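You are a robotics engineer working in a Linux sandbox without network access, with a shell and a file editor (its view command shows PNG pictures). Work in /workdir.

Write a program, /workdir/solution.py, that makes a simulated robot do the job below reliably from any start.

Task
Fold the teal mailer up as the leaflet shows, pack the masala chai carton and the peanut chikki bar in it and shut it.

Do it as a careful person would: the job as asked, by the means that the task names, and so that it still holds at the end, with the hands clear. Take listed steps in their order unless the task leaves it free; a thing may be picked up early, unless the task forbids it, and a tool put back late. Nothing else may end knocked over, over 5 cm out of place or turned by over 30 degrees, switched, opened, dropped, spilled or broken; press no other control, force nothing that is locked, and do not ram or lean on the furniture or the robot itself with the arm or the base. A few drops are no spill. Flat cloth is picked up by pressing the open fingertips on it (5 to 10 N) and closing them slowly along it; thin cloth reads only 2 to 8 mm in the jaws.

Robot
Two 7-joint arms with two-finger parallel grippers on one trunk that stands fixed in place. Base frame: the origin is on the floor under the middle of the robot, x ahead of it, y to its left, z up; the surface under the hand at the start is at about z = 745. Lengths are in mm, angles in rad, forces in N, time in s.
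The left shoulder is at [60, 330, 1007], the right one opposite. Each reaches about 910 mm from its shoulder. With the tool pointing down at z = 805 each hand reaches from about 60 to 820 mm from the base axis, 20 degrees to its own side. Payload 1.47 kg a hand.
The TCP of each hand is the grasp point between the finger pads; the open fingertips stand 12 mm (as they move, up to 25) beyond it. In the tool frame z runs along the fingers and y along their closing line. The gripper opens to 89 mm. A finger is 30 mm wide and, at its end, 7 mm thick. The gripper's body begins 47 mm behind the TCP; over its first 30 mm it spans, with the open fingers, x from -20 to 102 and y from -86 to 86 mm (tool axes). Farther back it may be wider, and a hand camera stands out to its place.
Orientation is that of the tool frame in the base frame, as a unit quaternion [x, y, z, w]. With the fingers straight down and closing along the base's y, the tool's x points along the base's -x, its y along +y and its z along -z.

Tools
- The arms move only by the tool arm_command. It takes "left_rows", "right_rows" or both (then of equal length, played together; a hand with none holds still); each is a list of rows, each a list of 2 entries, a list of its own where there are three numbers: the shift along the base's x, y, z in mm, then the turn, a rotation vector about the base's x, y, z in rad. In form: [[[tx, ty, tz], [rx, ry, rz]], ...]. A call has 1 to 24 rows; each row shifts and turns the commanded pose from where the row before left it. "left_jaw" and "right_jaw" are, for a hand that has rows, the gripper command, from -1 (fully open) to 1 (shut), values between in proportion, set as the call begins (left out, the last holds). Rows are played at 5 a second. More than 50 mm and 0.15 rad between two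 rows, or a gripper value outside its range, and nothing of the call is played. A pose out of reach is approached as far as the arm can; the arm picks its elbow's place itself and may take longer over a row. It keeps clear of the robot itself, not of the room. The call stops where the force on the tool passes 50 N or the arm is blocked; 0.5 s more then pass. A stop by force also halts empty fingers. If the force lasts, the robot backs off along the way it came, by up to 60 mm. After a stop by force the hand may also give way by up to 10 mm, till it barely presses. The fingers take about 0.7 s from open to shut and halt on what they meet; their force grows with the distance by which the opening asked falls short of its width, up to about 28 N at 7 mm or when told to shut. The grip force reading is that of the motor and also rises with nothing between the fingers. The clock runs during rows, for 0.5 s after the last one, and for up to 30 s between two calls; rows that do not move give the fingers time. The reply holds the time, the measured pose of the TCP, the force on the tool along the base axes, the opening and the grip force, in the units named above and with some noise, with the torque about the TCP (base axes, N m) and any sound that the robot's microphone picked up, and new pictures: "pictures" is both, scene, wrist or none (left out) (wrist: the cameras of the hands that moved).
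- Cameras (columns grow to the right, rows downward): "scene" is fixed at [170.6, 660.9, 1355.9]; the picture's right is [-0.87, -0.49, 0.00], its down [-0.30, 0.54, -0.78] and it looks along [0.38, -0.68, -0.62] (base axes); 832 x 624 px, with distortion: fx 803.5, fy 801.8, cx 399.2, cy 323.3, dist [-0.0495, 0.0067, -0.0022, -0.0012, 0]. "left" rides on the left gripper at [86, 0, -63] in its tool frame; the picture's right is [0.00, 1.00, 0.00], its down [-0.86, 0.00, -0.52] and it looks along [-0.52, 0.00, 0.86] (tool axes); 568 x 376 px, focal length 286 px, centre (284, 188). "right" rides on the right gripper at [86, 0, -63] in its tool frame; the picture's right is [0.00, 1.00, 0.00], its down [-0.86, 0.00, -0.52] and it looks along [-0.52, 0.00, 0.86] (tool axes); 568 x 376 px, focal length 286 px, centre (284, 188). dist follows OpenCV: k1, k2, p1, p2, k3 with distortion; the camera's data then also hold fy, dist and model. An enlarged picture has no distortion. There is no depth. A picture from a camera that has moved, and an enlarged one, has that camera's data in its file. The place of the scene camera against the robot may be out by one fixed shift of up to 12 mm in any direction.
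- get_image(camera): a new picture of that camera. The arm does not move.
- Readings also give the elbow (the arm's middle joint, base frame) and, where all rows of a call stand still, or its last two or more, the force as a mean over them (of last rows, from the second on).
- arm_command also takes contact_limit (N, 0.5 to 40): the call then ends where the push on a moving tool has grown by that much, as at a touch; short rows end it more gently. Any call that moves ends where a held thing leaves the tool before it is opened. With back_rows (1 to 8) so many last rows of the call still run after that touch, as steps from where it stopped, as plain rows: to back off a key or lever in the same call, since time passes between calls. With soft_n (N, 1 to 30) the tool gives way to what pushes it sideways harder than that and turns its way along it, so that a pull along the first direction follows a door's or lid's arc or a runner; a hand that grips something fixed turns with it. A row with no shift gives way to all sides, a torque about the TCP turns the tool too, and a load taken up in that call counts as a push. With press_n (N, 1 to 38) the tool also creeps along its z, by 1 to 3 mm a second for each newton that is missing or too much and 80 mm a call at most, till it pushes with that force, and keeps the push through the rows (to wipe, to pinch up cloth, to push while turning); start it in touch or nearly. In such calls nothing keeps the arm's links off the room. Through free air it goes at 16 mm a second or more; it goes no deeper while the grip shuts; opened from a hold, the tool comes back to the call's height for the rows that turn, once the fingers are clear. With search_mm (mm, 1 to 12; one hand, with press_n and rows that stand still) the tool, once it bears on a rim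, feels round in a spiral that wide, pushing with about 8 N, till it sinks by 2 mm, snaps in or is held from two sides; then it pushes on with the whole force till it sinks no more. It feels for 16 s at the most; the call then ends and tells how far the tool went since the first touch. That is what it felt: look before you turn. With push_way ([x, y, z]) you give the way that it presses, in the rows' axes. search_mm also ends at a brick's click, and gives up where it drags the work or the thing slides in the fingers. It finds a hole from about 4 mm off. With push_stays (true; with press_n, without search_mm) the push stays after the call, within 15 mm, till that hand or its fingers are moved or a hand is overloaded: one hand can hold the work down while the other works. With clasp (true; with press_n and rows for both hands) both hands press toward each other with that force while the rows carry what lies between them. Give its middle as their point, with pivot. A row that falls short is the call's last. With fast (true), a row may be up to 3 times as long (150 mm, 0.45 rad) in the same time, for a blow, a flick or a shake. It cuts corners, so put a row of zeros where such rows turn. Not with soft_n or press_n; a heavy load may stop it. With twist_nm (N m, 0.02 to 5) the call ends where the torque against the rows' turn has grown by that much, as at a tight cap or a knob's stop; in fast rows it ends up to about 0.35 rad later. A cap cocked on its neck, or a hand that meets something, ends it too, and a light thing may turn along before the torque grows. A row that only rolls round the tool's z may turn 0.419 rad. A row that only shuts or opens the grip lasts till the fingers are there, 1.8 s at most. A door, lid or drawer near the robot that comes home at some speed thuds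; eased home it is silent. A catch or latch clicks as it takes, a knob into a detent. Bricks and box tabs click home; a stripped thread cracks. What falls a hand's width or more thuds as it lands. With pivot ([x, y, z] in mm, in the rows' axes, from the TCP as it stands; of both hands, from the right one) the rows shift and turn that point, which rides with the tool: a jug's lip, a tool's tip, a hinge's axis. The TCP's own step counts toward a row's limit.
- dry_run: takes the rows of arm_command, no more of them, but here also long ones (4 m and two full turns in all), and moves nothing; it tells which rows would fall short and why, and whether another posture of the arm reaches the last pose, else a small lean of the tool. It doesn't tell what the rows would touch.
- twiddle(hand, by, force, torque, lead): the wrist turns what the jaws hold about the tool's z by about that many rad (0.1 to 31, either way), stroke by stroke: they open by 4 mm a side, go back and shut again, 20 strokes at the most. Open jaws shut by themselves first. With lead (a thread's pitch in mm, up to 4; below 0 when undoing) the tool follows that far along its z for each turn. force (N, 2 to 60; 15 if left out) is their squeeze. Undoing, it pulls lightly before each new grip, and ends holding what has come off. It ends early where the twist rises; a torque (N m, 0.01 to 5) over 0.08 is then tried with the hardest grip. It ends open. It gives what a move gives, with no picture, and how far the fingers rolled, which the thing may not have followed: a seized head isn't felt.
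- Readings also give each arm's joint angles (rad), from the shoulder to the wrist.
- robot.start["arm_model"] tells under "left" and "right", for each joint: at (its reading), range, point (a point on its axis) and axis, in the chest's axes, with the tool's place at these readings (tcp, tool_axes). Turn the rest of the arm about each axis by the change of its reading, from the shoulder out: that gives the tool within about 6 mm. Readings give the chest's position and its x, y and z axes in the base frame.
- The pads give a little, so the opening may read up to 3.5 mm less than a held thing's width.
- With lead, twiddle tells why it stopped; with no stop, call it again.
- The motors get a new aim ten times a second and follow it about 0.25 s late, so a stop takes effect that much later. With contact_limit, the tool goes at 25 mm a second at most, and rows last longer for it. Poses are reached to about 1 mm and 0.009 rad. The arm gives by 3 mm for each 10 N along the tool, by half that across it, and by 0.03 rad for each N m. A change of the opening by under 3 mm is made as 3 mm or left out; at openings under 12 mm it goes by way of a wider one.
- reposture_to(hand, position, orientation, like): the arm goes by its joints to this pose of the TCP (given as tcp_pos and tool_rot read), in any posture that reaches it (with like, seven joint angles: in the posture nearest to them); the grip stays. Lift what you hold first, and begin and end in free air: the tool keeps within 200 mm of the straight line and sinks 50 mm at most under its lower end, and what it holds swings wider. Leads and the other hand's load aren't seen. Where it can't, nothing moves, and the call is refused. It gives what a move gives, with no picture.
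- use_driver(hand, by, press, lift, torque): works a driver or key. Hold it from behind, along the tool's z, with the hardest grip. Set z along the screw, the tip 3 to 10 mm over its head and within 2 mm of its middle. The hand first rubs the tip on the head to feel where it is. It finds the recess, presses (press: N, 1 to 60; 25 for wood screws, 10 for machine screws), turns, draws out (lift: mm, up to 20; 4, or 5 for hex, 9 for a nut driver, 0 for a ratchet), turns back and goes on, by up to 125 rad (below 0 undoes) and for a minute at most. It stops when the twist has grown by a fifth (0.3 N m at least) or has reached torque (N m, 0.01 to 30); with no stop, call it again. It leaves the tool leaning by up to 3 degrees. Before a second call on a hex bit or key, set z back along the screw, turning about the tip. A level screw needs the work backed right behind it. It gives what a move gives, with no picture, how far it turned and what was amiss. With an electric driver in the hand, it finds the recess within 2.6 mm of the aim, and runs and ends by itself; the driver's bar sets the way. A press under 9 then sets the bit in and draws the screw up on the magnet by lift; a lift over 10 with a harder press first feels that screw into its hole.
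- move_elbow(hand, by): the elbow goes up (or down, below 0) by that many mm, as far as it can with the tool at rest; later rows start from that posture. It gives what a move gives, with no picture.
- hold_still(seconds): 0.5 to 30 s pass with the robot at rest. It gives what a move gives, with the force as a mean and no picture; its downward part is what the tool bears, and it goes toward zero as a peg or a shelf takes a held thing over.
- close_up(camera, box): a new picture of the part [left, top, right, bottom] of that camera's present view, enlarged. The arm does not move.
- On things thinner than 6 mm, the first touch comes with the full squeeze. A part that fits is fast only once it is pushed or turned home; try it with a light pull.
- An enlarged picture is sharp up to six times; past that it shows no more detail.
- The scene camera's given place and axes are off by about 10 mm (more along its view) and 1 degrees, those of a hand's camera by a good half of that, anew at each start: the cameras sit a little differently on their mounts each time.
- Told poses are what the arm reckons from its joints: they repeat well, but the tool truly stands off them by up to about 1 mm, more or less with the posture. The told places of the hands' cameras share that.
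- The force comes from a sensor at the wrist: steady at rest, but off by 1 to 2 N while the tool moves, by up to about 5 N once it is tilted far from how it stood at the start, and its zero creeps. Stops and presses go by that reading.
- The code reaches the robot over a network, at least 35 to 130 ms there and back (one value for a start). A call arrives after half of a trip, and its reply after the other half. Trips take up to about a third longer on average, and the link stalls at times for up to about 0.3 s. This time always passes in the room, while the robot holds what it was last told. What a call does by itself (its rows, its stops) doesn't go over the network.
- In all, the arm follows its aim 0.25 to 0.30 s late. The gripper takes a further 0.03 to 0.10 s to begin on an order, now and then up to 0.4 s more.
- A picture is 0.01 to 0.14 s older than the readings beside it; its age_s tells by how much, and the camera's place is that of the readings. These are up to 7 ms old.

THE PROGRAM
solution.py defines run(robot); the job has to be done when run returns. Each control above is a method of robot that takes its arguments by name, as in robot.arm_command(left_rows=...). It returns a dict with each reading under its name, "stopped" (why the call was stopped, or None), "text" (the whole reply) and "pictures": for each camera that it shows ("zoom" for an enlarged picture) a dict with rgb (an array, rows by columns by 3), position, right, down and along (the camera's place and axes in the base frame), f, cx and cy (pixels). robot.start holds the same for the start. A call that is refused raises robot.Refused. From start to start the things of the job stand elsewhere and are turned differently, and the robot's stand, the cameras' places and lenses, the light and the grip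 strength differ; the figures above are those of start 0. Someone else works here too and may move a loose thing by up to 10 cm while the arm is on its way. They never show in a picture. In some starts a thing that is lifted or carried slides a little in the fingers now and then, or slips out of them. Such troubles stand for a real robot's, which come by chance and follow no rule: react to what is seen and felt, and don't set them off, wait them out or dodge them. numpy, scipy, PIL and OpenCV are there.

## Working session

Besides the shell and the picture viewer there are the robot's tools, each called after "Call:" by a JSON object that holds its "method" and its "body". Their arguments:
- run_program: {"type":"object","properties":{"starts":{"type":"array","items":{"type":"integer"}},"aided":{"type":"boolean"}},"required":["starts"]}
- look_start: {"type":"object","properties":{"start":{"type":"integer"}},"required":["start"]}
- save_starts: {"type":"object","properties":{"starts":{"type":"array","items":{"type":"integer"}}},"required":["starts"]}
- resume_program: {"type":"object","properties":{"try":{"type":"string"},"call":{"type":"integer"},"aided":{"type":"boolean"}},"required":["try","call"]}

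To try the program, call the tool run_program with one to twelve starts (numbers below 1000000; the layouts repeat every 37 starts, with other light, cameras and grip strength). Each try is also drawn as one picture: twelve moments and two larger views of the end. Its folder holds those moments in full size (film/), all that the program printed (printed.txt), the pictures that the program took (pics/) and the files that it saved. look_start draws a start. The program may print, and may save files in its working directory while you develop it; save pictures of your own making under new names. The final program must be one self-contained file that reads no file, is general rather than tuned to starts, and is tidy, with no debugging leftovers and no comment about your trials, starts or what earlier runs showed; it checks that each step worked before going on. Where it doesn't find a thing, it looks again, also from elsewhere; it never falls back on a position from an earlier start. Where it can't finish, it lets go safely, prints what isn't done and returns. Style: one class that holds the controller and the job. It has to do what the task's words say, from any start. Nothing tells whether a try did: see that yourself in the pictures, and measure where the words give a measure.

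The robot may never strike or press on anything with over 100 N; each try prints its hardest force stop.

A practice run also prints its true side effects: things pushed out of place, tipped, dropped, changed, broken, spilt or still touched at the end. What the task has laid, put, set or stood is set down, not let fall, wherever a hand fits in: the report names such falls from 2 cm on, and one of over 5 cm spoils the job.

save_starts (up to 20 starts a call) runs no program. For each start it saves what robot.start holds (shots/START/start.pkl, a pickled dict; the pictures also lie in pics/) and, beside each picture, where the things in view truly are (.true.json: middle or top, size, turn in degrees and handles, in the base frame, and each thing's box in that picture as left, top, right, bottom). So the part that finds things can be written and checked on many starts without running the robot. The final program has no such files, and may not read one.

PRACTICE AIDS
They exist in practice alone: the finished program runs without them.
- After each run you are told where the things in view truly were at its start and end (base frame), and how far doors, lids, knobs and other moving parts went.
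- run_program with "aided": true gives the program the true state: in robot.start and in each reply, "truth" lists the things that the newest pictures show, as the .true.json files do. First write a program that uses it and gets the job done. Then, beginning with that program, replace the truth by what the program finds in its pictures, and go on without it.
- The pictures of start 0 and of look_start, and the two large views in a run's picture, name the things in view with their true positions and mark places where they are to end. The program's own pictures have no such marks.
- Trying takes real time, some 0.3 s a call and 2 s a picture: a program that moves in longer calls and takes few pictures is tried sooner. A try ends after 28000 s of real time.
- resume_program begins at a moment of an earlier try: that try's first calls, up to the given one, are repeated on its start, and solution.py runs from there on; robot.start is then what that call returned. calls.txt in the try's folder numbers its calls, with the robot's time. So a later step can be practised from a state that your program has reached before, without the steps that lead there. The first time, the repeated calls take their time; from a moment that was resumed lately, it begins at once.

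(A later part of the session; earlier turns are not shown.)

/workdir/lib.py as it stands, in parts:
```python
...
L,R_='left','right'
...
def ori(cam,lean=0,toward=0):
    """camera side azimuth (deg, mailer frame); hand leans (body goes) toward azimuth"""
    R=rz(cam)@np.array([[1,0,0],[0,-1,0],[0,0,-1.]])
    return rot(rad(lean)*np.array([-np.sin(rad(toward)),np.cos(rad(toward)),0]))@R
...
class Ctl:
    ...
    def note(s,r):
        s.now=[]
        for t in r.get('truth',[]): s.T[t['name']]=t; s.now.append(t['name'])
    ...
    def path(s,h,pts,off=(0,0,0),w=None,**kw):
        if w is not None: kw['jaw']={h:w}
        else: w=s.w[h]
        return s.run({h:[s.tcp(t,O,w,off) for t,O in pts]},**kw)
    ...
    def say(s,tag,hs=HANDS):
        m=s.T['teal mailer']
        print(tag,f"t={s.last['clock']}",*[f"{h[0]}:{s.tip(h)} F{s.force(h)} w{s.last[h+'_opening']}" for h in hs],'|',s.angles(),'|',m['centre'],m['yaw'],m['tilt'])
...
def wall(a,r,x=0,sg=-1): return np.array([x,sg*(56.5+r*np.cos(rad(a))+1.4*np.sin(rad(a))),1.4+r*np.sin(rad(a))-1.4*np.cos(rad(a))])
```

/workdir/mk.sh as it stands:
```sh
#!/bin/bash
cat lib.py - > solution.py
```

Call:
{"method": "run_program", "body": {"starts": [23,12,31], "aided": true}}

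```text
start 23: the program ran to its end; ended at 15 s after 8 calls; force stops 0; side effects: none; picture: runs/019_start23/film.png
truly, at the start (base frame, mm): teal mailer middle [534.0, 1.0, 746.0], turned -83.0 degrees; masala chai carton middle [489.0, 298.0, 755.0], turned 132.0 degrees; teal mailer inside top [538.0, 2.0, 748.0], turned -83.0 degrees; peanut chikki bar middle [522.0, -315.0, 753.0], turned 162.0 degrees; teal mailer right front ear middle [461.0, -123.0, 746.0], turned to -0.0 degrees (shut 90.0, open 0.0); teal mailer right inner wall middle [556.0, -192.0, 746.0], turned to 0.0 degrees (shut 90.0, open 0.0); teal mailer right wall top middle [552.0, -158.0, 746.0], turned to 0.0 degrees (shut 90.0, open 0.0); teal mailer right outer wall middle [548.0, -123.0, 746.0], turned to -0.0 degrees (shut 90.0, open 0.0); teal mailer left front ear middle [435.0, 105.0, 746.0], turned to -0.0 degrees (shut 90.0, open 0.0); teal mailer front wall middle [447.0, -9.0, 746.0], turned to 0.0 degrees (shut 90.0, open 0.0); teal mailer left wall top middle [516.0, 160.0, 746.0], turned to 0.0 degrees (shut 90.0, open 0.0); teal mailer left inner wall middle [512.0, 194.0, 746.0], turned to 0.0 degrees (shut 90.0, open 0.0); teal mailer left outer wall middle [520.0, 125.0, 746.0], turned to -0.0 degrees (shut 90.0, open 0.0); teal mailer right back ear middle [633.0, -103.0, 746.0], turned to 0.0 degrees (shut 90.0, open 0.0); steel gathiya die middle [540.0, -490.0, 767.0], turned 0.0 degrees; teal mailer left back ear middle [607.0, 125.0, 746.0], turned to 0.0 degrees (shut 90.0, open 0.0)
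truly, at the end (base frame, mm): teal mailer middle [549.0, 3.0, 747.0], turned -83.0 degrees; masala chai carton middle [489.0, 298.0, 755.0], turned 132.0 degrees; teal mailer inside top [553.0, 3.0, 748.0], turned -83.0 degrees; peanut chikki bar middle [522.0, -315.0, 753.0], turned 162.0 degrees; teal mailer front wall middle [461.0, -8.0, 747.0], turned to -0.0 degrees (shut 90.0, open 0.0); teal mailer right front ear middle [476.0, -122.0, 747.0], turned to 0.0 degrees (shut 90.0, open 0.0); teal mailer left front ear middle [449.0, 107.0, 747.0], turned to 0.0 degrees (shut 90.0, open 0.0); teal mailer left outer wall middle [534.0, 127.0, 747.0], turned to -0.0 degrees (shut 90.0, open 0.0); teal mailer left wall top middle [530.0, 161.0, 747.0], turned to 0.0 degrees (shut 90.0, open 0.0); teal mailer right outer wall middle [563.0, -121.0, 747.0], turned to 0.0 degrees (shut 90.0, open 0.0); teal mailer left inner wall middle [526.0, 195.0, 747.0], turned to -0.0 degrees (shut 90.0, open 0.0); teal mailer left back ear middle [621.0, 127.0, 747.0], turned to 0.0 degrees (shut 90.0, open 0.0); teal mailer right wall top middle [567.0, -156.0, 747.0], turned to 0.0 degrees (shut 90.0, open 0.0); teal mailer back wall middle [636.0, 13.0, 747.0], turned to -0.0 degrees (shut 90.0, open 0.0); teal mailer right inner wall middle [571.0, -190.0, 747.0], turned to 0.0 degrees (shut 90.0, open 0.0); teal mailer right back ear middle [648.0, -101.0, 747.0], turned to 0.0 degrees (shut 90.0, open 0.0)
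truly, parts that move: teal mailer right front ear turns from 90 (shut) to 0 (open) degrees: -0 at the start, -0 to -0 on the way, 0 at the end; teal mailer right inner wall turns from 90 (shut) to 0 (open) degrees: 0 at the start, 0 to 0 on the way, 0 at the end; teal mailer right wall top turns from 90 (shut) to 0 (open) degrees: 0 at the start, 0 to 0 on the way, 0 at the end; teal mailer right outer wall turns from 90 (shut) to 0 (open) degrees: -0 at the start, -0 to -0 on the way, 0 at the end; teal mailer left front ear turns from 90 (shut) to 0 (open) degrees: -0 at the start, -0 to -0 on the way, 0 at the end; teal mailer front wall turns from 90 (shut) to 0 (open) degrees: 0 at the start, 0 to 0 on the way, -0 at the end; teal mailer left wall top turns from 90 (shut) to 0 (open) degrees: 0 at the start, 0 to 0 on the way, 0 at the end; teal mailer left inner wall turns from 90 (shut) to 0 (open) degrees: 0 at the start, 0 to 0 on the way, -0 at the end
   ! ['left hand out of reach, approached as far as the arm can: row 10 (row 10: joint 7 at its end (1 is at the shoulder); short by 10.0 mm and 0.052 rad)']
   ! ['left hand out of reach, approached as far as the arm can: row 1 (row 1: joint 7 at its end (1 is at the shoulder); short by 35.0 mm and 0.087 rad)']
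   ! ['left hand out of reach, approached as far as the arm can: row 1 (row 1: joint 7 at its end (1 is at the shoulder); short by 34.0 mm and 0.07 rad)']
hold [-67.8 -33.1 129.1] [-0.1  0.1  0.3]
table [  -0.4 -123.5    0.4] [ 0.8 -0.8  3.1]
45 t=13.9 r:[ -0.5 -68.8  41.3] F[-0.1 -0.1 -0.1] w40.5 |  | [549.0, 3.0, 747.0] -83.0 0
[ -0.6 -53.8  41.2]
rel t=14.9 r:[   0.2 -108.8   21.6] F[0.1 0.2 0.3] w40.5 |  | [549.0, 3.0, 747.0] -83.0 0

start 12: the program ran to its end; ended at 18 s after 8 calls; force stops 0; side effects: gift box is still touched; picture: runs/019_start12/film.png
truly, at the start (base frame, mm): teal mailer middle [501.0, -71.0, 746.0], turned -88.0 degrees; masala chai carton middle [713.0, 207.0, 755.0], turned -19.0 degrees; teal mailer inside top [505.0, -70.0, 748.0], turned -88.0 degrees; peanut chikki bar middle [578.0, -376.0, 753.0], turned 127.0 degrees; teal mailer right inner wall middle [508.0, -265.0, 746.0], turned to 0.0 degrees (shut 90.0, open 0.0); teal mailer right wall top middle [507.0, -230.0, 746.0], turned to 0.0 degrees (shut 90.0, open 0.0); teal mailer right front ear middle [419.0, -189.0, 746.0], turned to -0.0 degrees (shut 90.0, open 0.0); teal mailer right outer wall middle [506.0, -196.0, 746.0], turned to -0.0 degrees (shut 90.0, open 0.0); teal mailer right back ear middle [592.0, -182.0, 746.0], turned to 0.0 degrees (shut 90.0, open 0.0); teal mailer front wall middle [413.0, -74.0, 746.0], turned to 0.0 degrees (shut 90.0, open 0.0); steel gathiya die middle [478.0, -568.0, 767.0], turned 0.0 degrees; teal mailer right lid wing middle [680.0, -169.0, 747.0], turned to 0.0 degrees (shut 90.0, open 0.0); teal mailer back wall middle [589.0, -67.0, 746.0], turned to -0.0 degrees (shut 90.0, open 0.0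); die rest middle [524.0, -568.0, 755.0], turned -90.0 degrees; brass sev die middle [570.0, -568.0, 767.0], turned 0.0 degrees; teal mailer lid middle [675.0, -64.0, 747.0], turned to 0.0 degrees (shut 90.0, open 0.0)
truly, at the end (base frame, mm): teal mailer middle [502.0, -71.0, 746.0], turned -88.0 degrees; masala chai carton middle [713.0, 207.0, 755.0], turned -19.0 degrees; peanut chikki bar middle [578.0, -376.0, 753.0], turned 127.0 degrees; teal mailer back wall middle [590.0, -67.0, 747.0], turned to 0.0 degrees (shut 90.0, open 0.0); teal mailer front wall middle [414.0, -75.0, 747.0], turned to 0.1 degrees (shut 90.0, open 0.0); teal mailer left outer wall middle [496.0, 54.0, 747.0], turned to 0.0 degrees (shut 90.0, open 0.0); teal mailer left back ear middle [583.0, 48.0, 747.0], turned to 0.0 degrees (shut 90.0, open 0.0); teal mailer left front ear middle [410.0, 40.0, 747.0], turned to 0.0 degrees (shut 90.0, open 0.0); teal mailer right front ear middle [420.0, -189.0, 747.0], turned to 0.0 degrees (shut 90.0, open 0.0); teal mailer right outer wall middle [507.0, -196.0, 747.0], turned to 0.0 degrees (shut 90.0, open 0.0); teal mailer left wall top middle [495.0, 89.0, 747.0], turned to 0.0 degrees (shut 90.0, open 0.0); teal mailer lid middle [676.0, -63.0, 747.0], turned to -0.0 degrees (shut 90.0, open 0.0); teal mailer left lid wing middle [672.0, 42.0, 747.0], turned to -0.0 degrees (shut 90.0, open 0.0); teal mailer right wall top middle [508.0, -230.0, 747.0], turned to -0.0 degrees (shut 90.0, open 0.0); teal mailer left inner wall middle [493.0, 123.0, 747.0], turned to -0.0 degrees (shut 90.0, open 0.0); teal mailer right inner wall middle [510.0, -265.0, 747.0], turned to 0.0 degrees (shut 90.0, open 0.0)
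truly, parts that move: teal mailer right inner wall turns from 90 (shut) to 0 (open) degrees: 0 at the start, 0 to 0 on the way, 0 at the end; teal mailer right wall top turns from 90 (shut) to 0 (open) degrees: 0 at the start, 0 to 0 on the way, -0 at the end; teal mailer right front ear turns from 90 (shut) to 0 (open) degrees: -0 at the start, -0 to -0 on the way, 0 at the end; teal mailer right outer wall turns from 90 (shut) to 0 (open) degrees: -0 at the start, -0 to -0 on the way, 0 at the end; teal mailer right back ear turns from 90 (shut) to 0 (open) degrees: 0 at the start, 0 to 0 on the way, 0 at the end; teal mailer front wall turns from 90 (shut) to 0 (open) degrees: 0 at the start, 0 to 0.1 on the way, 0.1 at the end; teal mailer right lid wing turns from 90 (shut) to 0 (open) degrees: 0 at the start, 0 to 0 on the way, 0 at the end; teal mailer back wall turns from 90 (shut) to 0 (open) degrees: -0 at the start, -0 to -0 on the way, 0 at the end
hold [-15.5  20.1   4.3] [-1.9 -3.6 35.6]
table [   0.5 -124.8    1. ] [ 0.1 -0.1  0.6]
45 t=15.7 r:[   0.7 -101.9   45.4] F[ 0.6 -0.1  0.2] w40.3 |  | [502.0, -71.0, 746.0] -88.0 0
[  0.7 -86.9  45.5]
rel t=17.6 r:[   0.2 -140.9   25.4] F[ 0.1 -0.3 -0.3] w40.3 |  | [502.0, -71.0, 746.0] -88.0 0

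start 31: the program ran to its end; ended at 42 s after 20 calls; force stops 0; side effects: gift box is still touched; picture: runs/019_start31/film.png
truly, at the start (base frame, mm): teal mailer middle [540.0, 56.0, 746.0], turned -100.0 degrees; masala chai carton middle [639.0, 365.0, 755.0], turned -179.0 degrees; teal mailer inside top [544.0, 55.0, 748.0], turned -100.0 degrees; peanut chikki bar middle [508.0, -223.0, 753.0], turned 107.0 degrees; teal mailer right front ear middle [434.0, -42.0, 746.0], turned to -0.0 degrees (shut 90.0, open 0.0); teal mailer right wall top middle [511.0, -102.0, 746.0], turned to 0.0 degrees (shut 90.0, open 0.0); teal mailer right outer wall middle [518.0, -67.0, 746.0], turned to -0.0 degrees (shut 90.0, open 0.0); teal mailer right inner wall middle [505.0, -135.0, 746.0], turned to 0.0 degrees (shut 90.0, open 0.0); teal mailer right back ear middle [605.0, -73.0, 746.0], turned to 0.0 degrees (shut 90.0, open 0.0); teal mailer front wall middle [453.0, 71.0, 746.0], turned to -0.0 degrees (shut 90.0, open 0.0); teal mailer back wall middle [627.0, 40.0, 746.0], turned to -0.0 degrees (shut 90.0, open 0.0); teal mailer right lid wing middle [693.0, -79.0, 746.0], turned to 0.0 degrees (shut 90.0, open 0.0); teal mailer left front ear middle [475.0, 184.0, 746.0], turned to -0.0 degrees (shut 90.0, open 0.0); teal mailer lid middle [711.0, 25.0, 746.0], turned to -0.0 degrees (shut 90.0, open 0.0); teal mailer left outer wall middle [562.0, 179.0, 746.0], turned to -0.0 degrees (shut 90.0, open 0.0); teal mailer left back ear middle [645.0, 154.0, 746.0], turned to 0.0 degrees (shut 90.0, open 0.0)
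truly, at the end (base frame, mm): teal mailer middle [544.0, 56.0, 746.0], turned -99.0 degrees; masala chai carton middle [639.0, 365.0, 755.0], turned -179.0 degrees; teal mailer inside top [548.0, 55.0, 748.0], turned -99.0 degrees; peanut chikki bar middle [508.0, -223.0, 753.0], turned 107.0 degrees; teal mailer back wall middle [631.0, 41.0, 747.0], turned to 0.0 degrees (shut 90.0, open 0.0); teal mailer right front ear middle [456.0, -42.0, 777.0], turned to -35.8 degrees (shut 90.0, open 0.0); teal mailer front wall middle [489.0, 65.0, 778.0], turned to 90.2 degrees (shut 90.0, open 0.0); teal mailer left outer wall middle [564.0, 179.0, 747.0], turned to 0.1 degrees (shut 90.0, open 0.0); teal mailer left back ear middle [648.0, 155.0, 747.0], turned to 0.0 degrees (shut 90.0, open 0.0); teal mailer left front ear middle [492.0, 176.0, 777.0], turned to -35.8 degrees (shut 90.0, open 0.0); teal mailer right outer wall middle [524.0, -68.0, 747.0], turned to 0.1 degrees (shut 90.0, open 0.0); teal mailer left wall top middle [570.0, 213.0, 747.0], turned to 0.0 degrees (shut 90.0, open 0.0); teal mailer lid middle [716.0, 27.0, 747.0], turned to -0.0 degrees (shut 90.0, open 0.0); teal mailer right wall top middle [518.0, -102.0, 747.0], turned to -0.0 degrees (shut 90.0, open 0.0); teal mailer left lid wing middle [734.0, 131.0, 747.0], turned to 0.0 degrees (shut 90.0, open 0.0); teal mailer left inner wall middle [576.0, 247.0, 747.0], turned to 0.0 degrees (shut 90.0, open 0.0)
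truly, parts that move: teal mailer right front ear turns from 90 (shut) to 0 (open) degrees: -0 at the start, -75.9 to -0 on the way, -35.8 at the end; teal mailer right wall top turns from 90 (shut) to 0 (open) degrees: 0 at the start, 0 to 0 on the way, -0 at the end; teal mailer right outer wall turns from 90 (shut) to 0 (open) degrees: -0 at the start, -0 to 0.1 on the way, 0.1 at the end; teal mailer right inner wall turns from 90 (shut) to 0 (open) degrees: 0 at the start, 0 to 0 on the way, -0 at the end; teal mailer right back ear turns from 90 (shut) to 0 (open) degrees: 0 at the start, 0 to 0.1 on the way, 0.1 at the end; teal mailer front wall turns from 90 (shut) to 0 (open) degrees: -0 at the start, -0 to 160.6 on the way, 90.2 at the end; teal mailer back wall turns from 90 (shut) to 0 (open) degrees: -0 at the start, -0 to -0 on the way, 0 at the end; teal mailer right lid wing turns from 90 (shut) to 0 (open) degrees: 0 at the start, 0 to 0 on the way, 0 at the end
hold [-14.6  20.1   4.3] [ 0.  -5.4 35.9]
table [   0.8 -124.1   -0.8] [-0.   0.1  0.2]
45 t=14.3 r:[   0.9 -117.2   41.8] F[ 0.8 -5.9  0. ] w40.4 | F=43 | [542.0, 56.0, 746.0] -100.0 0
[   0.9 -102.2   41.6]
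rel t=15.3 r:[   1.2 -151.    24. ] F[ 0.2 -0.2 -0.2] w40.4 | F=17 | [542.0, 56.0, 746.0] -100.0 0
135 t=19.9 r:[ 48.1 -36.2  38.9] F[-0.3 -1.9  2.2] w0.0 | F=132 | [542.0, 56.0, 746.0] -100.0 0
  rel t=22.0 r:[  51.1 -100.8   41.3] F[0.4 0.1 0.3] w0.0 | F=66 | [542.0, 56.0, 746.0] -100.0 0
press 10 8 t=25.7 r:[ 50.3 -30.1  31.5] F[ 1.4 -8.1  5.6] w0.0 | F=142 lfe=-16 rfe=-16 | [542.0, 56.0, 746.0] -100.0 0
  rel t=27.1 r:[  51.6 -100.5   39.7] F[ 0.7 -0.3 -0.1] w0.0 | F=77 lfe=-2 rfe=-2 | [542.0, 56.0, 746.0] -100.0 0
press 10 24 t=34.0 r:[ 50.4 -28.7  28.8] F[ 3.4 -7.8  6.4] w0.0 | F=146 lfe=-24 rfe=-24 | [542.0, 56.0, 746.0] -100.0 0
  rel t=35.6 r:[  50.4 -100.1   39.3] F[-0.1 -0.1 -0.1] w0.0 | F=85 lfe=-8 rfe=-8 | [542.0, 56.0, 746.0] -100.0 0
press 22 12 t=40.1 r:[ 49.3 -18.8  17.5] F[  4.3 -10.8  12.5] w0.0 | F=161 lfe=-76 rfe=-76 | [544.0, 56.0, 746.0] -99.0 0
  rel t=41.6 r:[  51.6 -100.8   35.4] F[ 0.2 -0.1 -0.1] w0.0 | F=90 lfe=-36 rfe=-36 | [544.0, 56.0, 746.0] -99.0 0
145.34396195411682
```

```bash
cd /workdir && cut -c1-150 runs/019_start31/calls.txt | head -12
./mk.sh <<'EOF'
def run(robot):
    c=Ctl(robot); off=np.array((-15,0,0)); c.w={L:0,R_:0}
    O=ori(-90,25,-90)
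    c.path(R_,[([50,-135,30],O),([50,-128,12],O)],off=off,w=0)
    def back(top):
        c.path(R_,[(wall(a,53,50),O) for a in np.linspace(top,30,5)],off=off); c.say('  rel',[R_])
    c.path(R_,[(wall(a,np.interp(a,[12,40],[62,53]),50),O) for a in np.linspace(12,112,8)],off=off); c.say('110',[R_])
    back(110)
    for T in (3,10,30):
        c.path(R_,[(wall(a,53,50),O) for a in np.linspace(50,112,5)],off=off); c.say('110',[R_])
        c.last=robot.hold_still(seconds=T); c.note(c.last); c.say(f'held {T}',[R_])
        back(110)
    for T in (5,20):
        c.last=robot.hold_still(seconds=T); c.note(c.last); c.say(f'free {T}',[R_])
    print(time.time()-c.t0)
EOF
```

```text
1 3.5 s arm_command
2 5.1 s arm_command
3 5.8 s arm_command
4 8.0 s arm_command
5 8.8 s arm_command
6 10.2 s arm_command
7 14.3 s arm_command
8 15.3 s arm_command
9 16.9 s arm_command
10 19.9 s arm_command
11 22.0 s arm_command
12 23.6 s arm_command
```

Call:
{"method": "resume_program", "body": {"try": "019_start31", "call": 8, "aided": true}}

```text
start 31: the program ran to its end; ended at 101 s after 14 calls; force stops 0; side effects: gift box is still touched; picture: runs/020_start31/film.png
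truly, at the start (base frame, mm): teal mailer middle [540.0, 56.0, 746.0], turned -100.0 degrees; masala chai carton middle [639.0, 365.0, 755.0], turned -179.0 degrees; teal mailer inside top [544.0, 55.0, 748.0], turned -100.0 degrees; peanut chikki bar middle [508.0, -223.0, 753.0], turned 107.0 degrees; teal mailer right front ear middle [434.0, -42.0, 746.0], turned to -0.0 degrees (shut 90.0, open 0.0); teal mailer right wall top middle [511.0, -102.0, 746.0], turned to 0.0 degrees (shut 90.0, open 0.0); teal mailer right outer wall middle [518.0, -67.0, 746.0], turned to -0.0 degrees (shut 90.0, open 0.0); teal mailer right inner wall middle [505.0, -135.0, 746.0], turned to 0.0 degrees (shut 90.0, open 0.0); teal mailer right back ear middle [605.0, -73.0, 746.0], turned to 0.0 degrees (shut 90.0, open 0.0); teal mailer front wall middle [453.0, 71.0, 746.0], turned to -0.0 degrees (shut 90.0, open 0.0); teal mailer back wall middle [627.0, 40.0, 746.0], turned to -0.0 degrees (shut 90.0, open 0.0); teal mailer right lid wing middle [693.0, -79.0, 746.0], turned to 0.0 degrees (shut 90.0, open 0.0); teal mailer left front ear middle [475.0, 184.0, 746.0], turned to -0.0 degrees (shut 90.0, open 0.0); teal mailer lid middle [711.0, 25.0, 746.0], turned to -0.0 degrees (shut 90.0, open 0.0); teal mailer left outer wall middle [562.0, 179.0, 746.0], turned to -0.0 degrees (shut 90.0, open 0.0); teal mailer left back ear middle [645.0, 154.0, 746.0], turned to 0.0 degrees (shut 90.0, open 0.0)
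truly, at the end (base frame, mm): teal mailer middle [543.0, 55.0, 746.0], turned -100.0 degrees; masala chai carton middle [639.0, 365.0, 755.0], turned -179.0 degrees; teal mailer inside top [546.0, 55.0, 748.0], turned -100.0 degrees; peanut chikki bar middle [508.0, -223.0, 753.0], turned 107.0 degrees; teal mailer back wall middle [629.0, 41.0, 746.0], turned to 0.0 degrees (shut 90.0, open 0.0); teal mailer front wall middle [474.0, 67.0, 775.0], turned to 64.9 degrees (shut 90.0, open 0.0); teal mailer right front ear middle [455.0, -46.0, 774.0], turned to 0.0 degrees (shut 90.0, open 0.0); teal mailer left outer wall middle [564.0, 179.0, 747.0], turned to 0.0 degrees (shut 90.0, open 0.0); teal mailer left back ear middle [647.0, 154.0, 747.0], turned to 0.0 degrees (shut 90.0, open 0.0); teal mailer left front ear middle [494.0, 180.0, 774.0], turned to 0.0 degrees (shut 90.0, open 0.0); teal mailer right outer wall middle [521.0, -68.0, 747.0], turned to 0.0 degrees (shut 90.0, open 0.0); teal mailer left wall top middle [569.0, 213.0, 747.0], turned to -0.0 degrees (shut 90.0, open 0.0); teal mailer lid middle [714.0, 26.0, 746.0], turned to -0.0 degrees (shut 90.0, open 0.0); teal mailer right wall top middle [516.0, -102.0, 747.0], turned to -0.0 degrees (shut 90.0, open 0.0); teal mailer left lid wing middle [733.0, 130.0, 746.0], turned to 0.0 degrees (shut 90.0, open 0.0); teal mailer left inner wall middle [575.0, 247.0, 747.0], turned to -0.0 degrees (shut 90.0, open 0.0)
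truly, parts that move: teal mailer right front ear turns from 90 (shut) to 0 (open) degrees: -0 at the start, -0 to -0 on the way, 0 at the end; teal mailer right wall top turns from 90 (shut) to 0 (open) degrees: 0 at the start, 0 to 0 on the way, -0 at the end; teal mailer right outer wall turns from 90 (shut) to 0 (open) degrees: -0 at the start, -0 to -0 on the way, 0 at the end; teal mailer right inner wall turns from 90 (shut) to 0 (open) degrees: 0 at the start, 0 to 0 on the way, -0 at the end; teal mailer right back ear turns from 90 (shut) to 0 (open) degrees: 0 at the start, 0 to 0 on the way, 0 at the end; teal mailer front wall turns from 90 (shut) to 0 (open) degrees: -0 at the start, -0 to 110.7 on the way, 64.9 at the end; teal mailer back wall turns from 90 (shut) to 0 (open) degrees: -0 at the start, -0 to -0 on the way, 0 at the end; teal mailer right lid wing turns from 90 (shut) to 0 (open) degrees: 0 at the start, 0 to 0 on the way, 0 at the end
110 t=19.1 r:[ 48.3 -53.9  46.2] F[-0.6 -2.5  1.5] w0.0 | F=109 | [542.0, 56.0, 746.0] -100.0 0
  rel t=20.6 r:[  50.1 -117.1   20.3] F[ 0.4  0.3 -0.1] w0.0 | F=54 | [542.0, 56.0, 746.0] -100.0 0
110 t=22.2 r:[ 49.5 -53.3  45.1] F[-0.3 -2.9  0.2] w0.0 | F=110 | [542.0, 56.0, 746.0] -100.0 0
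held 3 t=25.7 r:[ 49.5 -53.1  45. ] F[-0.4 -2.8  0.2] w0.0 | F=110 | [542.0, 56.0, 746.0] -100.0 0
  rel t=27.3 r:[  50.  -117.1   20.1] F[0.4 0.1 0.2] w0.0 | F=62 | [542.0, 56.0, 746.0] -100.0 0
110 t=28.9 r:[ 49.2 -53.5  44.8] F[ 0.3 -2.6  1. ] w0.0 | F=110 | [542.0, 56.0, 746.0] -100.0 0
held 10 t=39.4 r:[ 49.5 -53.3  45. ] F[-0.6 -2.4 -0.1] w0.0 | F=110 | [542.0, 55.0, 746.0] -100.0 0
  rel t=41.1 r:[  50.2 -117.3   19.8] F[ 0.4  0.1 -0.2] w0.0 | F=64 | [542.0, 55.0, 746.0] -100.0 0
110 t=42.7 r:[ 49.3 -53.1  44.7] F[-0.8 -2.7  0.5] w0.0 | F=111 | [542.0, 55.0, 746.0] -100.0 0
held 30 t=73.2 r:[ 49.5 -52.9  44.7] F[-1.  -2.3  0.6] w0.0 | F=111 | [542.0, 55.0, 746.0] -100.0 0
  rel t=74.8 r:[  50.2 -117.4   19.7] F[ 0.1  0.2 -0.4] w0.0 | F=65 | [542.0, 55.0, 746.0] -100.0 0
free 5 t=80.3 r:[  50.  -117.5   19.8] F[-0.   0.1 -0.1] w0.0 | F=65 | [542.0, 55.0, 746.0] -100.0 0
free 20 t=100.9 r:[  50.  -117.5   19.8] F[ 0.1  0.1 -0.3] w0.0 | F=65 | [543.0, 55.0, 746.0] -100.0 0
334.9419939517975
```

```bash
cd /workdir && cp lib.py lib1.py && cat > lib.py <<'EOF'
import numpy as np, cv2, pickle, time
from scipy.spatial.transform import Rotation as Rot
np.set_printoptions(precision=1,suppress=True,linewidth=200)
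L,R='left','right'
HANDS=(L,R)
rad=np.radians
def vec(*a): return np.array(a,float)
def unit(v): v=np.asarray(v,float); return v/np.linalg.norm(v)
def sind(a): return np.sin(rad(a))
def cosd(a): return np.cos(rad(a))
def wrap(a): return (a+180)%360-180
def rot(v): return Rot.from_rotvec(np.asarray(v,float)).as_matrix()
def rz(a): return rot([0,0,rad(a)])
def tiplen(w): return np.sqrt(55**2-(w/2-9)**2)-29.9
def tool(az,lx,ly): return rot(rad([-ly,lx,0]))@rz(az)@np.diag([1.,-1,-1])
def wall(a,r,x=0,sg=-1): return vec(x,sg*(56.5+r*cosd(a)+1.4*sind(a)),1.4+r*sind(a)-1.4*cosd(a))
SHORT={'front wall':'F','back wall':'B','lid':'lid','tuck flap':'flap'}
for sd in HANDS:
    for k,v in {'outer wall':'O','wall top':'T','inner wall':'I','front ear':'fe','back ear':'be','lid wing':'w'}.items(): SHORT[sd+' '+k]=sd[0]+v
class Ctl:
    def __init__(s,robot):
        s.r=robot; s.t0=time.time(); s.T={}; s.note(robot.start); s.frame()
        s.w={h:s.last[h+'_opening'] for h in HANDS}
        s.cmd={h:s.measured(h) for h in HANDS}; s.loose={h:True for h in HANDS}
    def note(s,r):
        s.last=r; s.now=[]
        for t in r.get('truth',[]): s.T[t['name']]=t; s.now.append(t['name'])
    def frame(s):
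        m=s.T['teal mailer']; s.o=vec(*m['centre'][:2],745); s.yaw=m['yaw']
        a,b=(s.T.get(f'teal mailer {h} outer wall') for h in HANDS)
        s.M=rz(s.yaw)
    def measured(s,h):
        p=vec(*s.last[h+'_tcp_pos']); Q=Rot.from_quat(s.last[h+'_tool_rot']).as_matrix()
        up=-Q[:,2]; n=np.hypot(*up[:2]); lean=up[:2]/max(n,1e-9)*np.degrees(np.arctan2(n,up[2]))
        x=rot(rad([-lean[1],lean[0],0])).T@Q[:,0]
        az=np.degrees(np.arctan2(x[1],x[0]))
        fore=p+200*up-s.last[h+'_elbow']
        guess=np.degrees(np.arctan2(fore[1],fore[0])+s.last[h+'_joint angles'][6]*(1 if h==L else -1))
        return np.r_[p,guess+wrap(az-guess),lean]
    def P(s,h,tip,az,lean=(0,0),ref=(0,0),w=None):
        w=s.w[h] if w is None else w
        az=az+wrap(s.yaw+90)-90; lean=s.M[:2,:2]@vec(*lean)
        return np.r_[s.o+s.M@vec(*tip)-tool(az,*lean)@vec(*ref,tiplen(w)),az,lean]
    def pt(s,h,ref=(0,0)):
        m=s.measured(h); return s.M.T@(m[:3]+tool(*m[3:])@vec(*ref,tiplen(max(0,s.last[h+'_opening'])))-s.o)
    def force(s,h): return s.M.T@vec(*s.last[h+'_wrist_force'])
    def send(s,rows,jaw={},**kw):
        for h,w in jaw.items(): kw[h+'_jaw']=float(np.clip(1-2*w/88.9,-1,1)); s.w[h]=w
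        s.note(s.r.arm_command(**{h+'_rows':[[list(map(float,d)),list(map(float,t))] for d,t in v] for h,v in rows.items()},**kw))
        extra=[l[:170] for l in s.last['text'].split('\n') if not l.startswith(('clock','left_','right_','chest')) and 'joints allow' not in l and 'as was asked' not in l]
        if extra: print('   !',extra)
        if s.last['stopped'] or 'out of reach' in s.last['text'] or 'press_n' in kw:
            for h in rows: s.cmd[h]=s.measured(h); s.loose[h]=True
        return s.last['stopped']
    def move(s,paths,step=45,astep=8,jaw={},dwell=0,**kw):
        rows={h:[] for h in paths}
        for h in paths:
            if s.loose[h] and np.linalg.norm(s.force(h))<1.2: s.cmd[h]=s.measured(h); s.loose[h]=False
        for i in range(max(map(len,paths.values()))):
            goal={h:v[min(i,len(v)-1)] for h,v in paths.items()}
            k=int(np.ceil(max(max(1,np.linalg.norm((g-s.cmd[h])[:3])/step,np.linalg.norm((g-s.cmd[h])[3:])/astep) for h,g in goal.items())))
            for h,g in goal.items():
                q=np.linspace(s.cmd[h],g,k+1); s.cmd[h]=g
                rows[h]+=[(b[:3]-a[:3],Rot.from_matrix(tool(*b[3:])@tool(*a[3:]).T).as_rotvec()) for a,b in zip(q,q[1:])]
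        for h in rows: rows[h]+=[(np.zeros(3),np.zeros(3))]*dwell
        n=len(rows[h]); pics=kw.pop('pictures',None)
        for i in range(0,n,24):
            if pics and i+24>=n: kw['pictures']=pics
            if s.send({h:v[i:i+24] for h,v in rows.items()},jaw,**kw): break
        return s.last['stopped']
    def go(s,h,tips,az,lean=(0,0),ref=(0,0),w=None,**kw):
        if w is not None: kw['jaw']={h:w}
        return s.move({h:[s.P(h,t,az,lean,ref,w) for t in np.atleast_2d(tips)]},**kw)
    def by(s,h,*ds,**kw):
        if s.loose[h] and np.linalg.norm(s.force(h))<1.2: s.cmd[h]=s.measured(h); s.loose[h]=False
        return s.move({h:[s.cmd[h]+np.r_[s.M@vec(*d),0,0,0] for d in ds]},**kw)
    def press(s,h,n,way,rows=6,ds=(),**kw):
        z=np.zeros(3)
        return s.send({h:[(z,z)]*rows+[(s.M@vec(*d),z) for d in ds]},press_n=n,push_way=list(map(float,s.M@unit(way))),**kw)
    def jaw(s,h,w,n=2,**kw): return s.send({h:[(np.zeros(3),np.zeros(3))]*n},{h:w},**kw)
    def hold(s,h,n=30):
        r=s.measured(h)[:3]-[60,330 if h==L else -330,0]; r[2]=0
        s.press(h,n,s.M.T@(-0.35*unit(r)-[0,0,1]),8,push_stays=True)
    def wait(s,t): s.note(s.r.hold_still(seconds=t))
    def look(s,cam='scene'): s.note(s.r.get_image(camera=cam))
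    def angles(s):
        return ' '.join(f"{SHORT[n[12:]]}={s.T[n]['now']:.0f}" for n in sorted(s.now) if n[12:] in SHORT and abs(s.T[n]['now'])>0.6)
    def say(s,tag,h=None,ref=(0,0)):
        m=s.T['teal mailer']
        print(tag,f"t={s.last['clock']}",f"{h[0]}:{s.pt(h,ref)} F{s.force(h)} w{s.last[h+'_opening']}" if h else '','|',s.angles(),'|',(s.M.T@(vec(*m['centre'])-s.o))[:2],round(m['yaw']-s.yaw),m['tilt'] or '')
    def ang(s,k):
        for n,v in SHORT.items():
            if v==k: return s.T.get('teal mailer '+n,{}).get('now',0)
EOF
cat > steps.py <<'EOF'
def front(c):
    c.move({L:[c.P(L,(-60,20,170),180,(-12,0),w=0)],R:[c.P(R,(60,-150,150),270,w=0)]},jaw={L:0,R:40})
    ref=(-14.7,0)
    c.move({L:[c.P(L,(-15,25,8),180,(-22,8),(14.7,0))],R:[c.P(R,(0,-125,15),270,ref=ref)]},pictures='scene')
    c.hold(L,34); c.say('hold',L,(14.7,0))
    c.go(R,(0,-125,2),270,ref=ref)
    c.press(R,4,(0,0,-1),7); c.say('table',R,ref)
    c.press(R,14,(0,1,-0.05),8); c.say('edge',R,ref)
    P=np.array([wall(a,63) for a in [0,1.5,4,7,10,14,18,22,27,32]])
    c.press(R,14,(0,1,0),0,np.diff(P,axis=0)); c.say('32',R,ref)
    c.move({R:[c.P(R,wall(a,r),270,(0,-np.interp(a,[40,100,145],[0,20,8])),ref) for a,r in [(42,60),(55,57),(70,54),(90,53),(110,53),(125,53),(140,53)]]}); c.say('140',R,ref)
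    c.press(R,10,(0,0.5,-0.866),24); c.say('press',R,ref)
    c.go(R,[wall(a,53) for a in (125,100,70)],270,(0,-8),ref); c.say('rel',R,ref)
EOF
cat > mk.sh <<'EOF'
#!/bin/bash
cat lib.py steps.py - > solution.py
EOF
./mk.sh <<'EOF'
def run(robot):
    c=Ctl(robot); print(c.cmd)
    front(c)
EOF
```

```text
(no output)
```

Call:
{"method": "run_program", "body": {"starts": [23,12], "aided": true}}

```text
start 23: the program ran to its end; ended at 29 s after 11 calls; force stops 0; side effects: gift box is still touched; picture: runs/021_start23/film.png
truly, at the start (base frame, mm): teal mailer middle [534.0, 1.0, 746.0], turned -83.0 degrees; masala chai carton middle [489.0, 298.0, 755.0], turned 132.0 degrees; teal mailer inside top [538.0, 2.0, 748.0], turned -83.0 degrees; peanut chikki bar middle [522.0, -315.0, 753.0], turned 162.0 degrees; teal mailer right front ear middle [461.0, -123.0, 746.0], turned to -0.0 degrees (shut 90.0, open 0.0); teal mailer right inner wall middle [556.0, -192.0, 746.0], turned to 0.0 degrees (shut 90.0, open 0.0); teal mailer right wall top middle [552.0, -158.0, 746.0], turned to 0.0 degrees (shut 90.0, open 0.0); teal mailer right outer wall middle [548.0, -123.0, 746.0], turned to -0.0 degrees (shut 90.0, open 0.0); teal mailer left front ear middle [435.0, 105.0, 746.0], turned to -0.0 degrees (shut 90.0, open 0.0); teal mailer front wall middle [447.0, -9.0, 746.0], turned to 0.0 degrees (shut 90.0, open 0.0); teal mailer left wall top middle [516.0, 160.0, 746.0], turned to 0.0 degrees (shut 90.0, open 0.0); teal mailer left inner wall middle [512.0, 194.0, 746.0], turned to 0.0 degrees (shut 90.0, open 0.0); teal mailer left outer wall middle [520.0, 125.0, 746.0], turned to -0.0 degrees (shut 90.0, open 0.0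); teal mailer right back ear middle [633.0, -103.0, 746.0], turned to 0.0 degrees (shut 90.0, open 0.0); steel gathiya die middle [540.0, -490.0, 767.0], turned 0.0 degrees; teal mailer left back ear middle [607.0, 125.0, 746.0], turned to 0.0 degrees (shut 90.0, open 0.0)
truly, at the end (base frame, mm): teal mailer middle [539.0, 2.0, 746.0], turned -82.0 degrees; masala chai carton middle [489.0, 298.0, 755.0], turned 132.0 degrees; teal mailer inside top [543.0, 3.0, 748.0], turned -82.0 degrees; peanut chikki bar middle [522.0, -315.0, 753.0], turned 162.0 degrees; teal mailer front wall middle [477.0, -6.0, 777.0], turned to 79.7 degrees (shut 90.0, open 0.0); teal mailer back wall middle [626.0, 14.0, 746.0], turned to 0.0 degrees (shut 90.0, open 0.0); teal mailer left outer wall middle [523.0, 126.0, 746.0], turned to 0.0 degrees (shut 90.0, open 0.0); teal mailer left back ear middle [610.0, 128.0, 747.0], turned to 0.1 degrees (shut 90.0, open 0.0); teal mailer right front ear middle [492.0, -120.0, 776.0], turned to -0.9 degrees (shut 90.0, open 0.0); teal mailer left front ear middle [462.0, 108.0, 776.0], turned to -0.9 degrees (shut 90.0, open 0.0); teal mailer right outer wall middle [555.0, -122.0, 747.0], turned to 0.0 degrees (shut 90.0, open 0.0); teal mailer right back ear middle [640.0, -100.0, 747.0], turned to 0.1 degrees (shut 90.0, open 0.0); teal mailer left wall top middle [518.0, 161.0, 747.0], turned to 0.0 degrees (shut 90.0, open 0.0); teal mailer lid middle [712.0, 25.0, 747.0], turned to 0.0 degrees (shut 90.0, open 0.0); teal mailer right wall top middle [560.0, -156.0, 747.0], turned to 0.0 degrees (shut 90.0, open 0.0); teal mailer left lid wing middle [699.0, 129.0, 747.0], turned to 0.0 degrees (shut 90.0, open 0.0)
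truly, parts that move: teal mailer right front ear turns from 90 (shut) to 0 (open) degrees: -0 at the start, -6.3 to -0 on the way, -0.9 at the end; teal mailer right inner wall turns from 90 (shut) to 0 (open) degrees: 0 at the start, 0 to 0 on the way, 0 at the end; teal mailer right wall top turns from 90 (shut) to 0 (open) degrees: 0 at the start, 0 to 0 on the way, 0 at the end; teal mailer right outer wall turns from 90 (shut) to 0 (open) degrees: -0 at the start, -0 to -0 on the way, 0 at the end; teal mailer left front ear turns from 90 (shut) to 0 (open) degrees: -0 at the start, -6.3 to -0 on the way, -0.9 at the end; teal mailer front wall turns from 90 (shut) to 0 (open) degrees: 0 at the start, 0 to 137.9 on the way, 79.7 at the end; teal mailer left wall top turns from 90 (shut) to 0 (open) degrees: 0 at the start, 0 to 0 on the way, 0 at the end; teal mailer left inner wall turns from 90 (shut) to 0 (open) degrees: 0 at the start, 0 to 0 on the way, 0 at the end
{'left': array([ 362.2,  148.5, 1086.3, -180. ,   -0. ,   -0. ]), 'right': array([ 408.7, -217.9, 1052.5,  179.9,   -0.1,    0. ])}
hold t=12.1 l:[-16.2  21.8   1.9] F[-1.4 -5.5 37.8] w0.0 |  | [0. 0.] 0 
table t=14.9 r:[   0.6 -126.4    0.3] F[-0.6 -0.6  3.8] w40.0 |  | [0. 0.] 0 
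edge t=17.6 r:[  -2.  -117.3    0.3] F[ -1.3 -10.5   8.4] w40.0 |  | [-0.7  2.1] 0 
32 t=20.0 r:[   0.  -107.6   29.1] F[  0.9 -13.1   1.5] w39.6 | F=27 | [-0.4  5.1] 1 
140 t=22.0 r:[ -0.6 -11.3  41.2] F[ 0.8 -6.6  6.4] w40.0 | F=137 lfe=-3 rfe=-3 | [-0.4  5.1] 1 
press t=27.4 r:[ -1.1 -10.7  39.9] F[ 1.1 -7.6  6.8] w40.0 | F=138 lfe=-6 rfe=-6 | [-0.4  5.1] 1 
rel t=29.4 r:[  2.3 -71.8  47.9] F[-0.1  0.  -0.1] w39.6 | F=80 lfe=-1 rfe=-1 | [-0.4  5.1] 1

start 12: the program ran to its end; ended at 25 s after 10 calls; force stops 0; side effects: gift box is still touched; picture: runs/021_start12/film.png
truly, at the start (base frame, mm): teal mailer middle [501.0, -71.0, 746.0], turned -88.0 degrees; masala chai carton middle [713.0, 207.0, 755.0], turned -19.0 degrees; teal mailer inside top [505.0, -70.0, 748.0], turned -88.0 degrees; peanut chikki bar middle [578.0, -376.0, 753.0], turned 127.0 degrees; teal mailer right inner wall middle [508.0, -265.0, 746.0], turned to 0.0 degrees (shut 90.0, open 0.0); teal mailer right wall top middle [507.0, -230.0, 746.0], turned to 0.0 degrees (shut 90.0, open 0.0); teal mailer right front ear middle [419.0, -189.0, 746.0], turned to -0.0 degrees (shut 90.0, open 0.0); teal mailer right outer wall middle [506.0, -196.0, 746.0], turned to -0.0 degrees (shut 90.0, open 0.0); teal mailer right back ear middle [592.0, -182.0, 746.0], turned to 0.0 degrees (shut 90.0, open 0.0); teal mailer front wall middle [413.0, -74.0, 746.0], turned to 0.0 degrees (shut 90.0, open 0.0); steel gathiya die middle [478.0, -568.0, 767.0], turned 0.0 degrees; teal mailer right lid wing middle [680.0, -169.0, 747.0], turned to 0.0 degrees (shut 90.0, open 0.0); teal mailer back wall middle [589.0, -67.0, 746.0], turned to -0.0 degrees (shut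 90.0, open 0.0); die rest middle [524.0, -568.0, 755.0], turned -90.0 degrees; brass sev die middle [570.0, -568.0, 767.0], turned 0.0 degrees; teal mailer lid middle [675.0, -64.0, 747.0], turned to 0.0 degrees (shut 90.0, open 0.0)
truly, at the end (base frame, mm): teal mailer middle [507.0, -70.0, 746.0], turned -87.0 degrees; masala chai carton middle [713.0, 207.0, 755.0], turned -19.0 degrees; peanut chikki bar middle [578.0, -376.0, 753.0], turned 127.0 degrees; teal mailer front wall middle [445.0, -73.0, 777.0], turned to 81.2 degrees (shut 90.0, open 0.0); teal mailer back wall middle [595.0, -66.0, 747.0], turned to 0.0 degrees (shut 90.0, open 0.0); teal mailer left outer wall middle [501.0, 54.0, 746.0], turned to 0.0 degrees (shut 90.0, open 0.0); teal mailer left back ear middle [588.0, 48.0, 747.0], turned to 0.1 degrees (shut 90.0, open 0.0); teal mailer left front ear middle [440.0, 42.0, 776.0], turned to -0.5 degrees (shut 90.0, open 0.0); teal mailer right front ear middle [451.0, -188.0, 776.0], turned to -0.5 degrees (shut 90.0, open 0.0); teal mailer right outer wall middle [512.0, -195.0, 746.0], turned to 0.0 degrees (shut 90.0, open 0.0); teal mailer lid middle [681.0, -63.0, 747.0], turned to 0.0 degrees (shut 90.0, open 0.0); teal mailer left wall top middle [500.0, 89.0, 747.0], turned to 0.0 degrees (shut 90.0, open 0.0); teal mailer right wall top middle [514.0, -230.0, 747.0], turned to -0.0 degrees (shut 90.0, open 0.0); teal mailer left lid wing middle [677.0, 43.0, 747.0], turned to 0.0 degrees (shut 90.0, open 0.0); teal mailer left inner wall middle [498.0, 124.0, 747.0], turned to -0.0 degrees (shut 90.0, open 0.0); teal mailer right lid wing middle [686.0, -168.0, 747.0], turned to 0.0 degrees (shut 90.0, open 0.0)
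truly, parts that move: teal mailer right inner wall turns from 90 (shut) to 0 (open) degrees: 0 at the start, 0 to 0 on the way, 0 at the end; teal mailer right wall top turns from 90 (shut) to 0 (open) degrees: 0 at the start, 0 to 0 on the way, -0 at the end; teal mailer right front ear turns from 90 (shut) to 0 (open) degrees: -0 at the start, -12.3 to -0 on the way, -0.5 at the end; teal mailer right outer wall turns from 90 (shut) to 0 (open) degrees: -0 at the start, -0 to -0 on the way, 0 at the end; teal mailer right back ear turns from 90 (shut) to 0 (open) degrees: 0 at the start, 0 to 0 on the way, 0 at the end; teal mailer front wall turns from 90 (shut) to 0 (open) degrees: 0 at the start, 0 to 140.8 on the way, 81.2 at the end; teal mailer right lid wing turns from 90 (shut) to 0 (open) degrees: 0 at the start, 0 to 0 on the way, 0 at the end; teal mailer back wall turns from 90 (shut) to 0 (open) degrees: -0 at the start, -0 to -0 on the way, 0 at the end
{'left': array([481.7, 627.5, 993.7, 180. ,  -0. ,  -0. ]), 'right': array([ 447.5, -291. ,  998.8,  179.9,    0.1,   -0. ])}
hold t=7.5 l:[-15.3  24.5   2.2] F[-2.9 -5.7 38.6] w0.0 |  | [0. 0.] 0 
table t=10.5 r:[   0.1 -125.7    0.3] F[ 1.7 -0.4  5.6] w40.3 |  | [0. 0.] 0 
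edge t=12.7 r:[  -0.9 -119.5    0. ] F[  0.5 -13.1  12.1] w38.9 |  | [0. 0.] 0 
32 t=15.2 r:[   1.  -109.8   28.6] F[  0.3 -11.3   1.5] w38.4 | F=26 | [0.1 4. ] 1 
140 t=17.3 r:[ -0.9 -10.9  40.7] F[ 0.6 -3.4  4.6] w38.4 | F=137 lfe=-4 rfe=-4 | [-0.8  6. ] 1 
press t=22.8 r:[-1.2 -8.5 37.9] F[ 0.4 -4.7  6.5] w38.4 | F=141 lfe=-12 rfe=-12 | [-0.8  6. ] 1 
rel t=24.6 r:[  0.4 -74.8  48.2] F[-0.3  0.2 -0.2] w41.2 | F=81 | [-0.8  6. ] 1
```

```bash
cd /workdir && python3 - <<'EOF'
s=open('lib.py').read()
s=s.replace("""    def hold(s,h,n=30):
        r=s.measured(h)[:3]-[60,330 if h==L else -330,0]; r[2]=0
        s.press(h,n,s.M.T@(-0.35*unit(r)-[0,0,1]),8,push_stays=True)""","""    def hold(s,h,n=30,side=(0,0)):
        r=s.measured(h)[:3]-[60,330 if h==L else -330,0]; r[2]=0
        s.press(h,n,s.M.T@(-0.35*unit(r)-[0,0,1])+vec(*side,0),8,push_stays=True)
    def lift(s,h,d=25):
        s.cmd[h]=s.measured(h); s.loose[h]=False; s.by(h,(0,0,d)); s.loose[h]=True""")
open('lib.py','w').write(s)
EOF
cat >> steps.py <<'EOF'
def back1(c):
    c.go(R,(60,-110,150),270); c.lift(L,40); c.look(); c.frame()
    ref=(-14.7,0); d=vec(-0.337,-0.941,0); e=vec(98,216.9,0)
    c.move({L:[c.P(L,(20,0,40),180,(-20,-15),(14.7,4))],R:[c.P(R,(200,30,200),70,w=0)]},jaw={R:0})
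    c.move({L:[c.P(L,(20,0,6),180,(-20,-15),(14.7,4))],R:[c.P(R,e-6*d+[0,0,40],70.3,ref=ref)]})
    c.hold(L,30,(0.05,0.2)); c.say('hold',L,(14.7,4))
    c.go(R,e-6*d+[0,0,2],70.3,ref=ref)
    c.press(R,4,(0,0,-1),7); c.say('table',R,ref)
    c.press(R,6,d,7); c.say('edge',R,ref)
    P=np.array([wall(a,160.4,98,1) for a in [0,1,2.5,4.5,7,10,13,16,19,22,25,28,31,34,37,40]])
    c.press(R,6,d,0,np.diff(P,axis=0)); c.say('40',R,ref)
    c.move({R:[c.P(R,t,az,(0,l),ref) for t,az,l in [((98,160,112),70,3),((98,130,116),70,10),((98,95,116),75,20),((95,45,112),80,20)]]},step=20,dwell=5); c.say('95',R,ref)
    c.move({R:[c.P(R,t,az,(0,l),ref) for t,az,l in [((105,110,105),75,20),((105,185,100),70,5)]]}); c.say('rel',R,ref)
def back2(c):
    ref=(-14.7,0)
    c.lift(L,40)
    c.move({L:[c.P(L,t,az,l,(0,4)) for t,az,l in [((0,0,100),180,(-20,-10)),((-150,0,100),90,(-25,0)),((-150,5,6),90,(-25,0))]]})
    c.hold(L,25); c.say('hold',L,(0,4)); c.frame()
    c.move({R:[c.P(R,t,az,(0,l),ref) for t,az,l in [((100,130,112),70,10),((98,95,112),75,20),(wall(90,100,70,1),90,20),(wall(105,70,30,1),90,15),(wall(120,55,20,1),90,5),(wall(140,53,20,1),90,0)]]},step=25); c.say('140',R,ref)
    c.press(R,15,(0,-0.5,-0.866),24); c.say('press',R,ref)
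    c.move({R:[c.P(R,wall(a,55,20,1),90,(0,l),ref) for a,l in [(125,5),(100,15),(65,20)]]}); c.say('rel',R,ref)
EOF
./mk.sh <<'EOF'
def run(robot):
    c=Ctl(robot); c.w={L:0,R:40}
    back1(c); back2(c)
EOF
```

```text
(no output)
```

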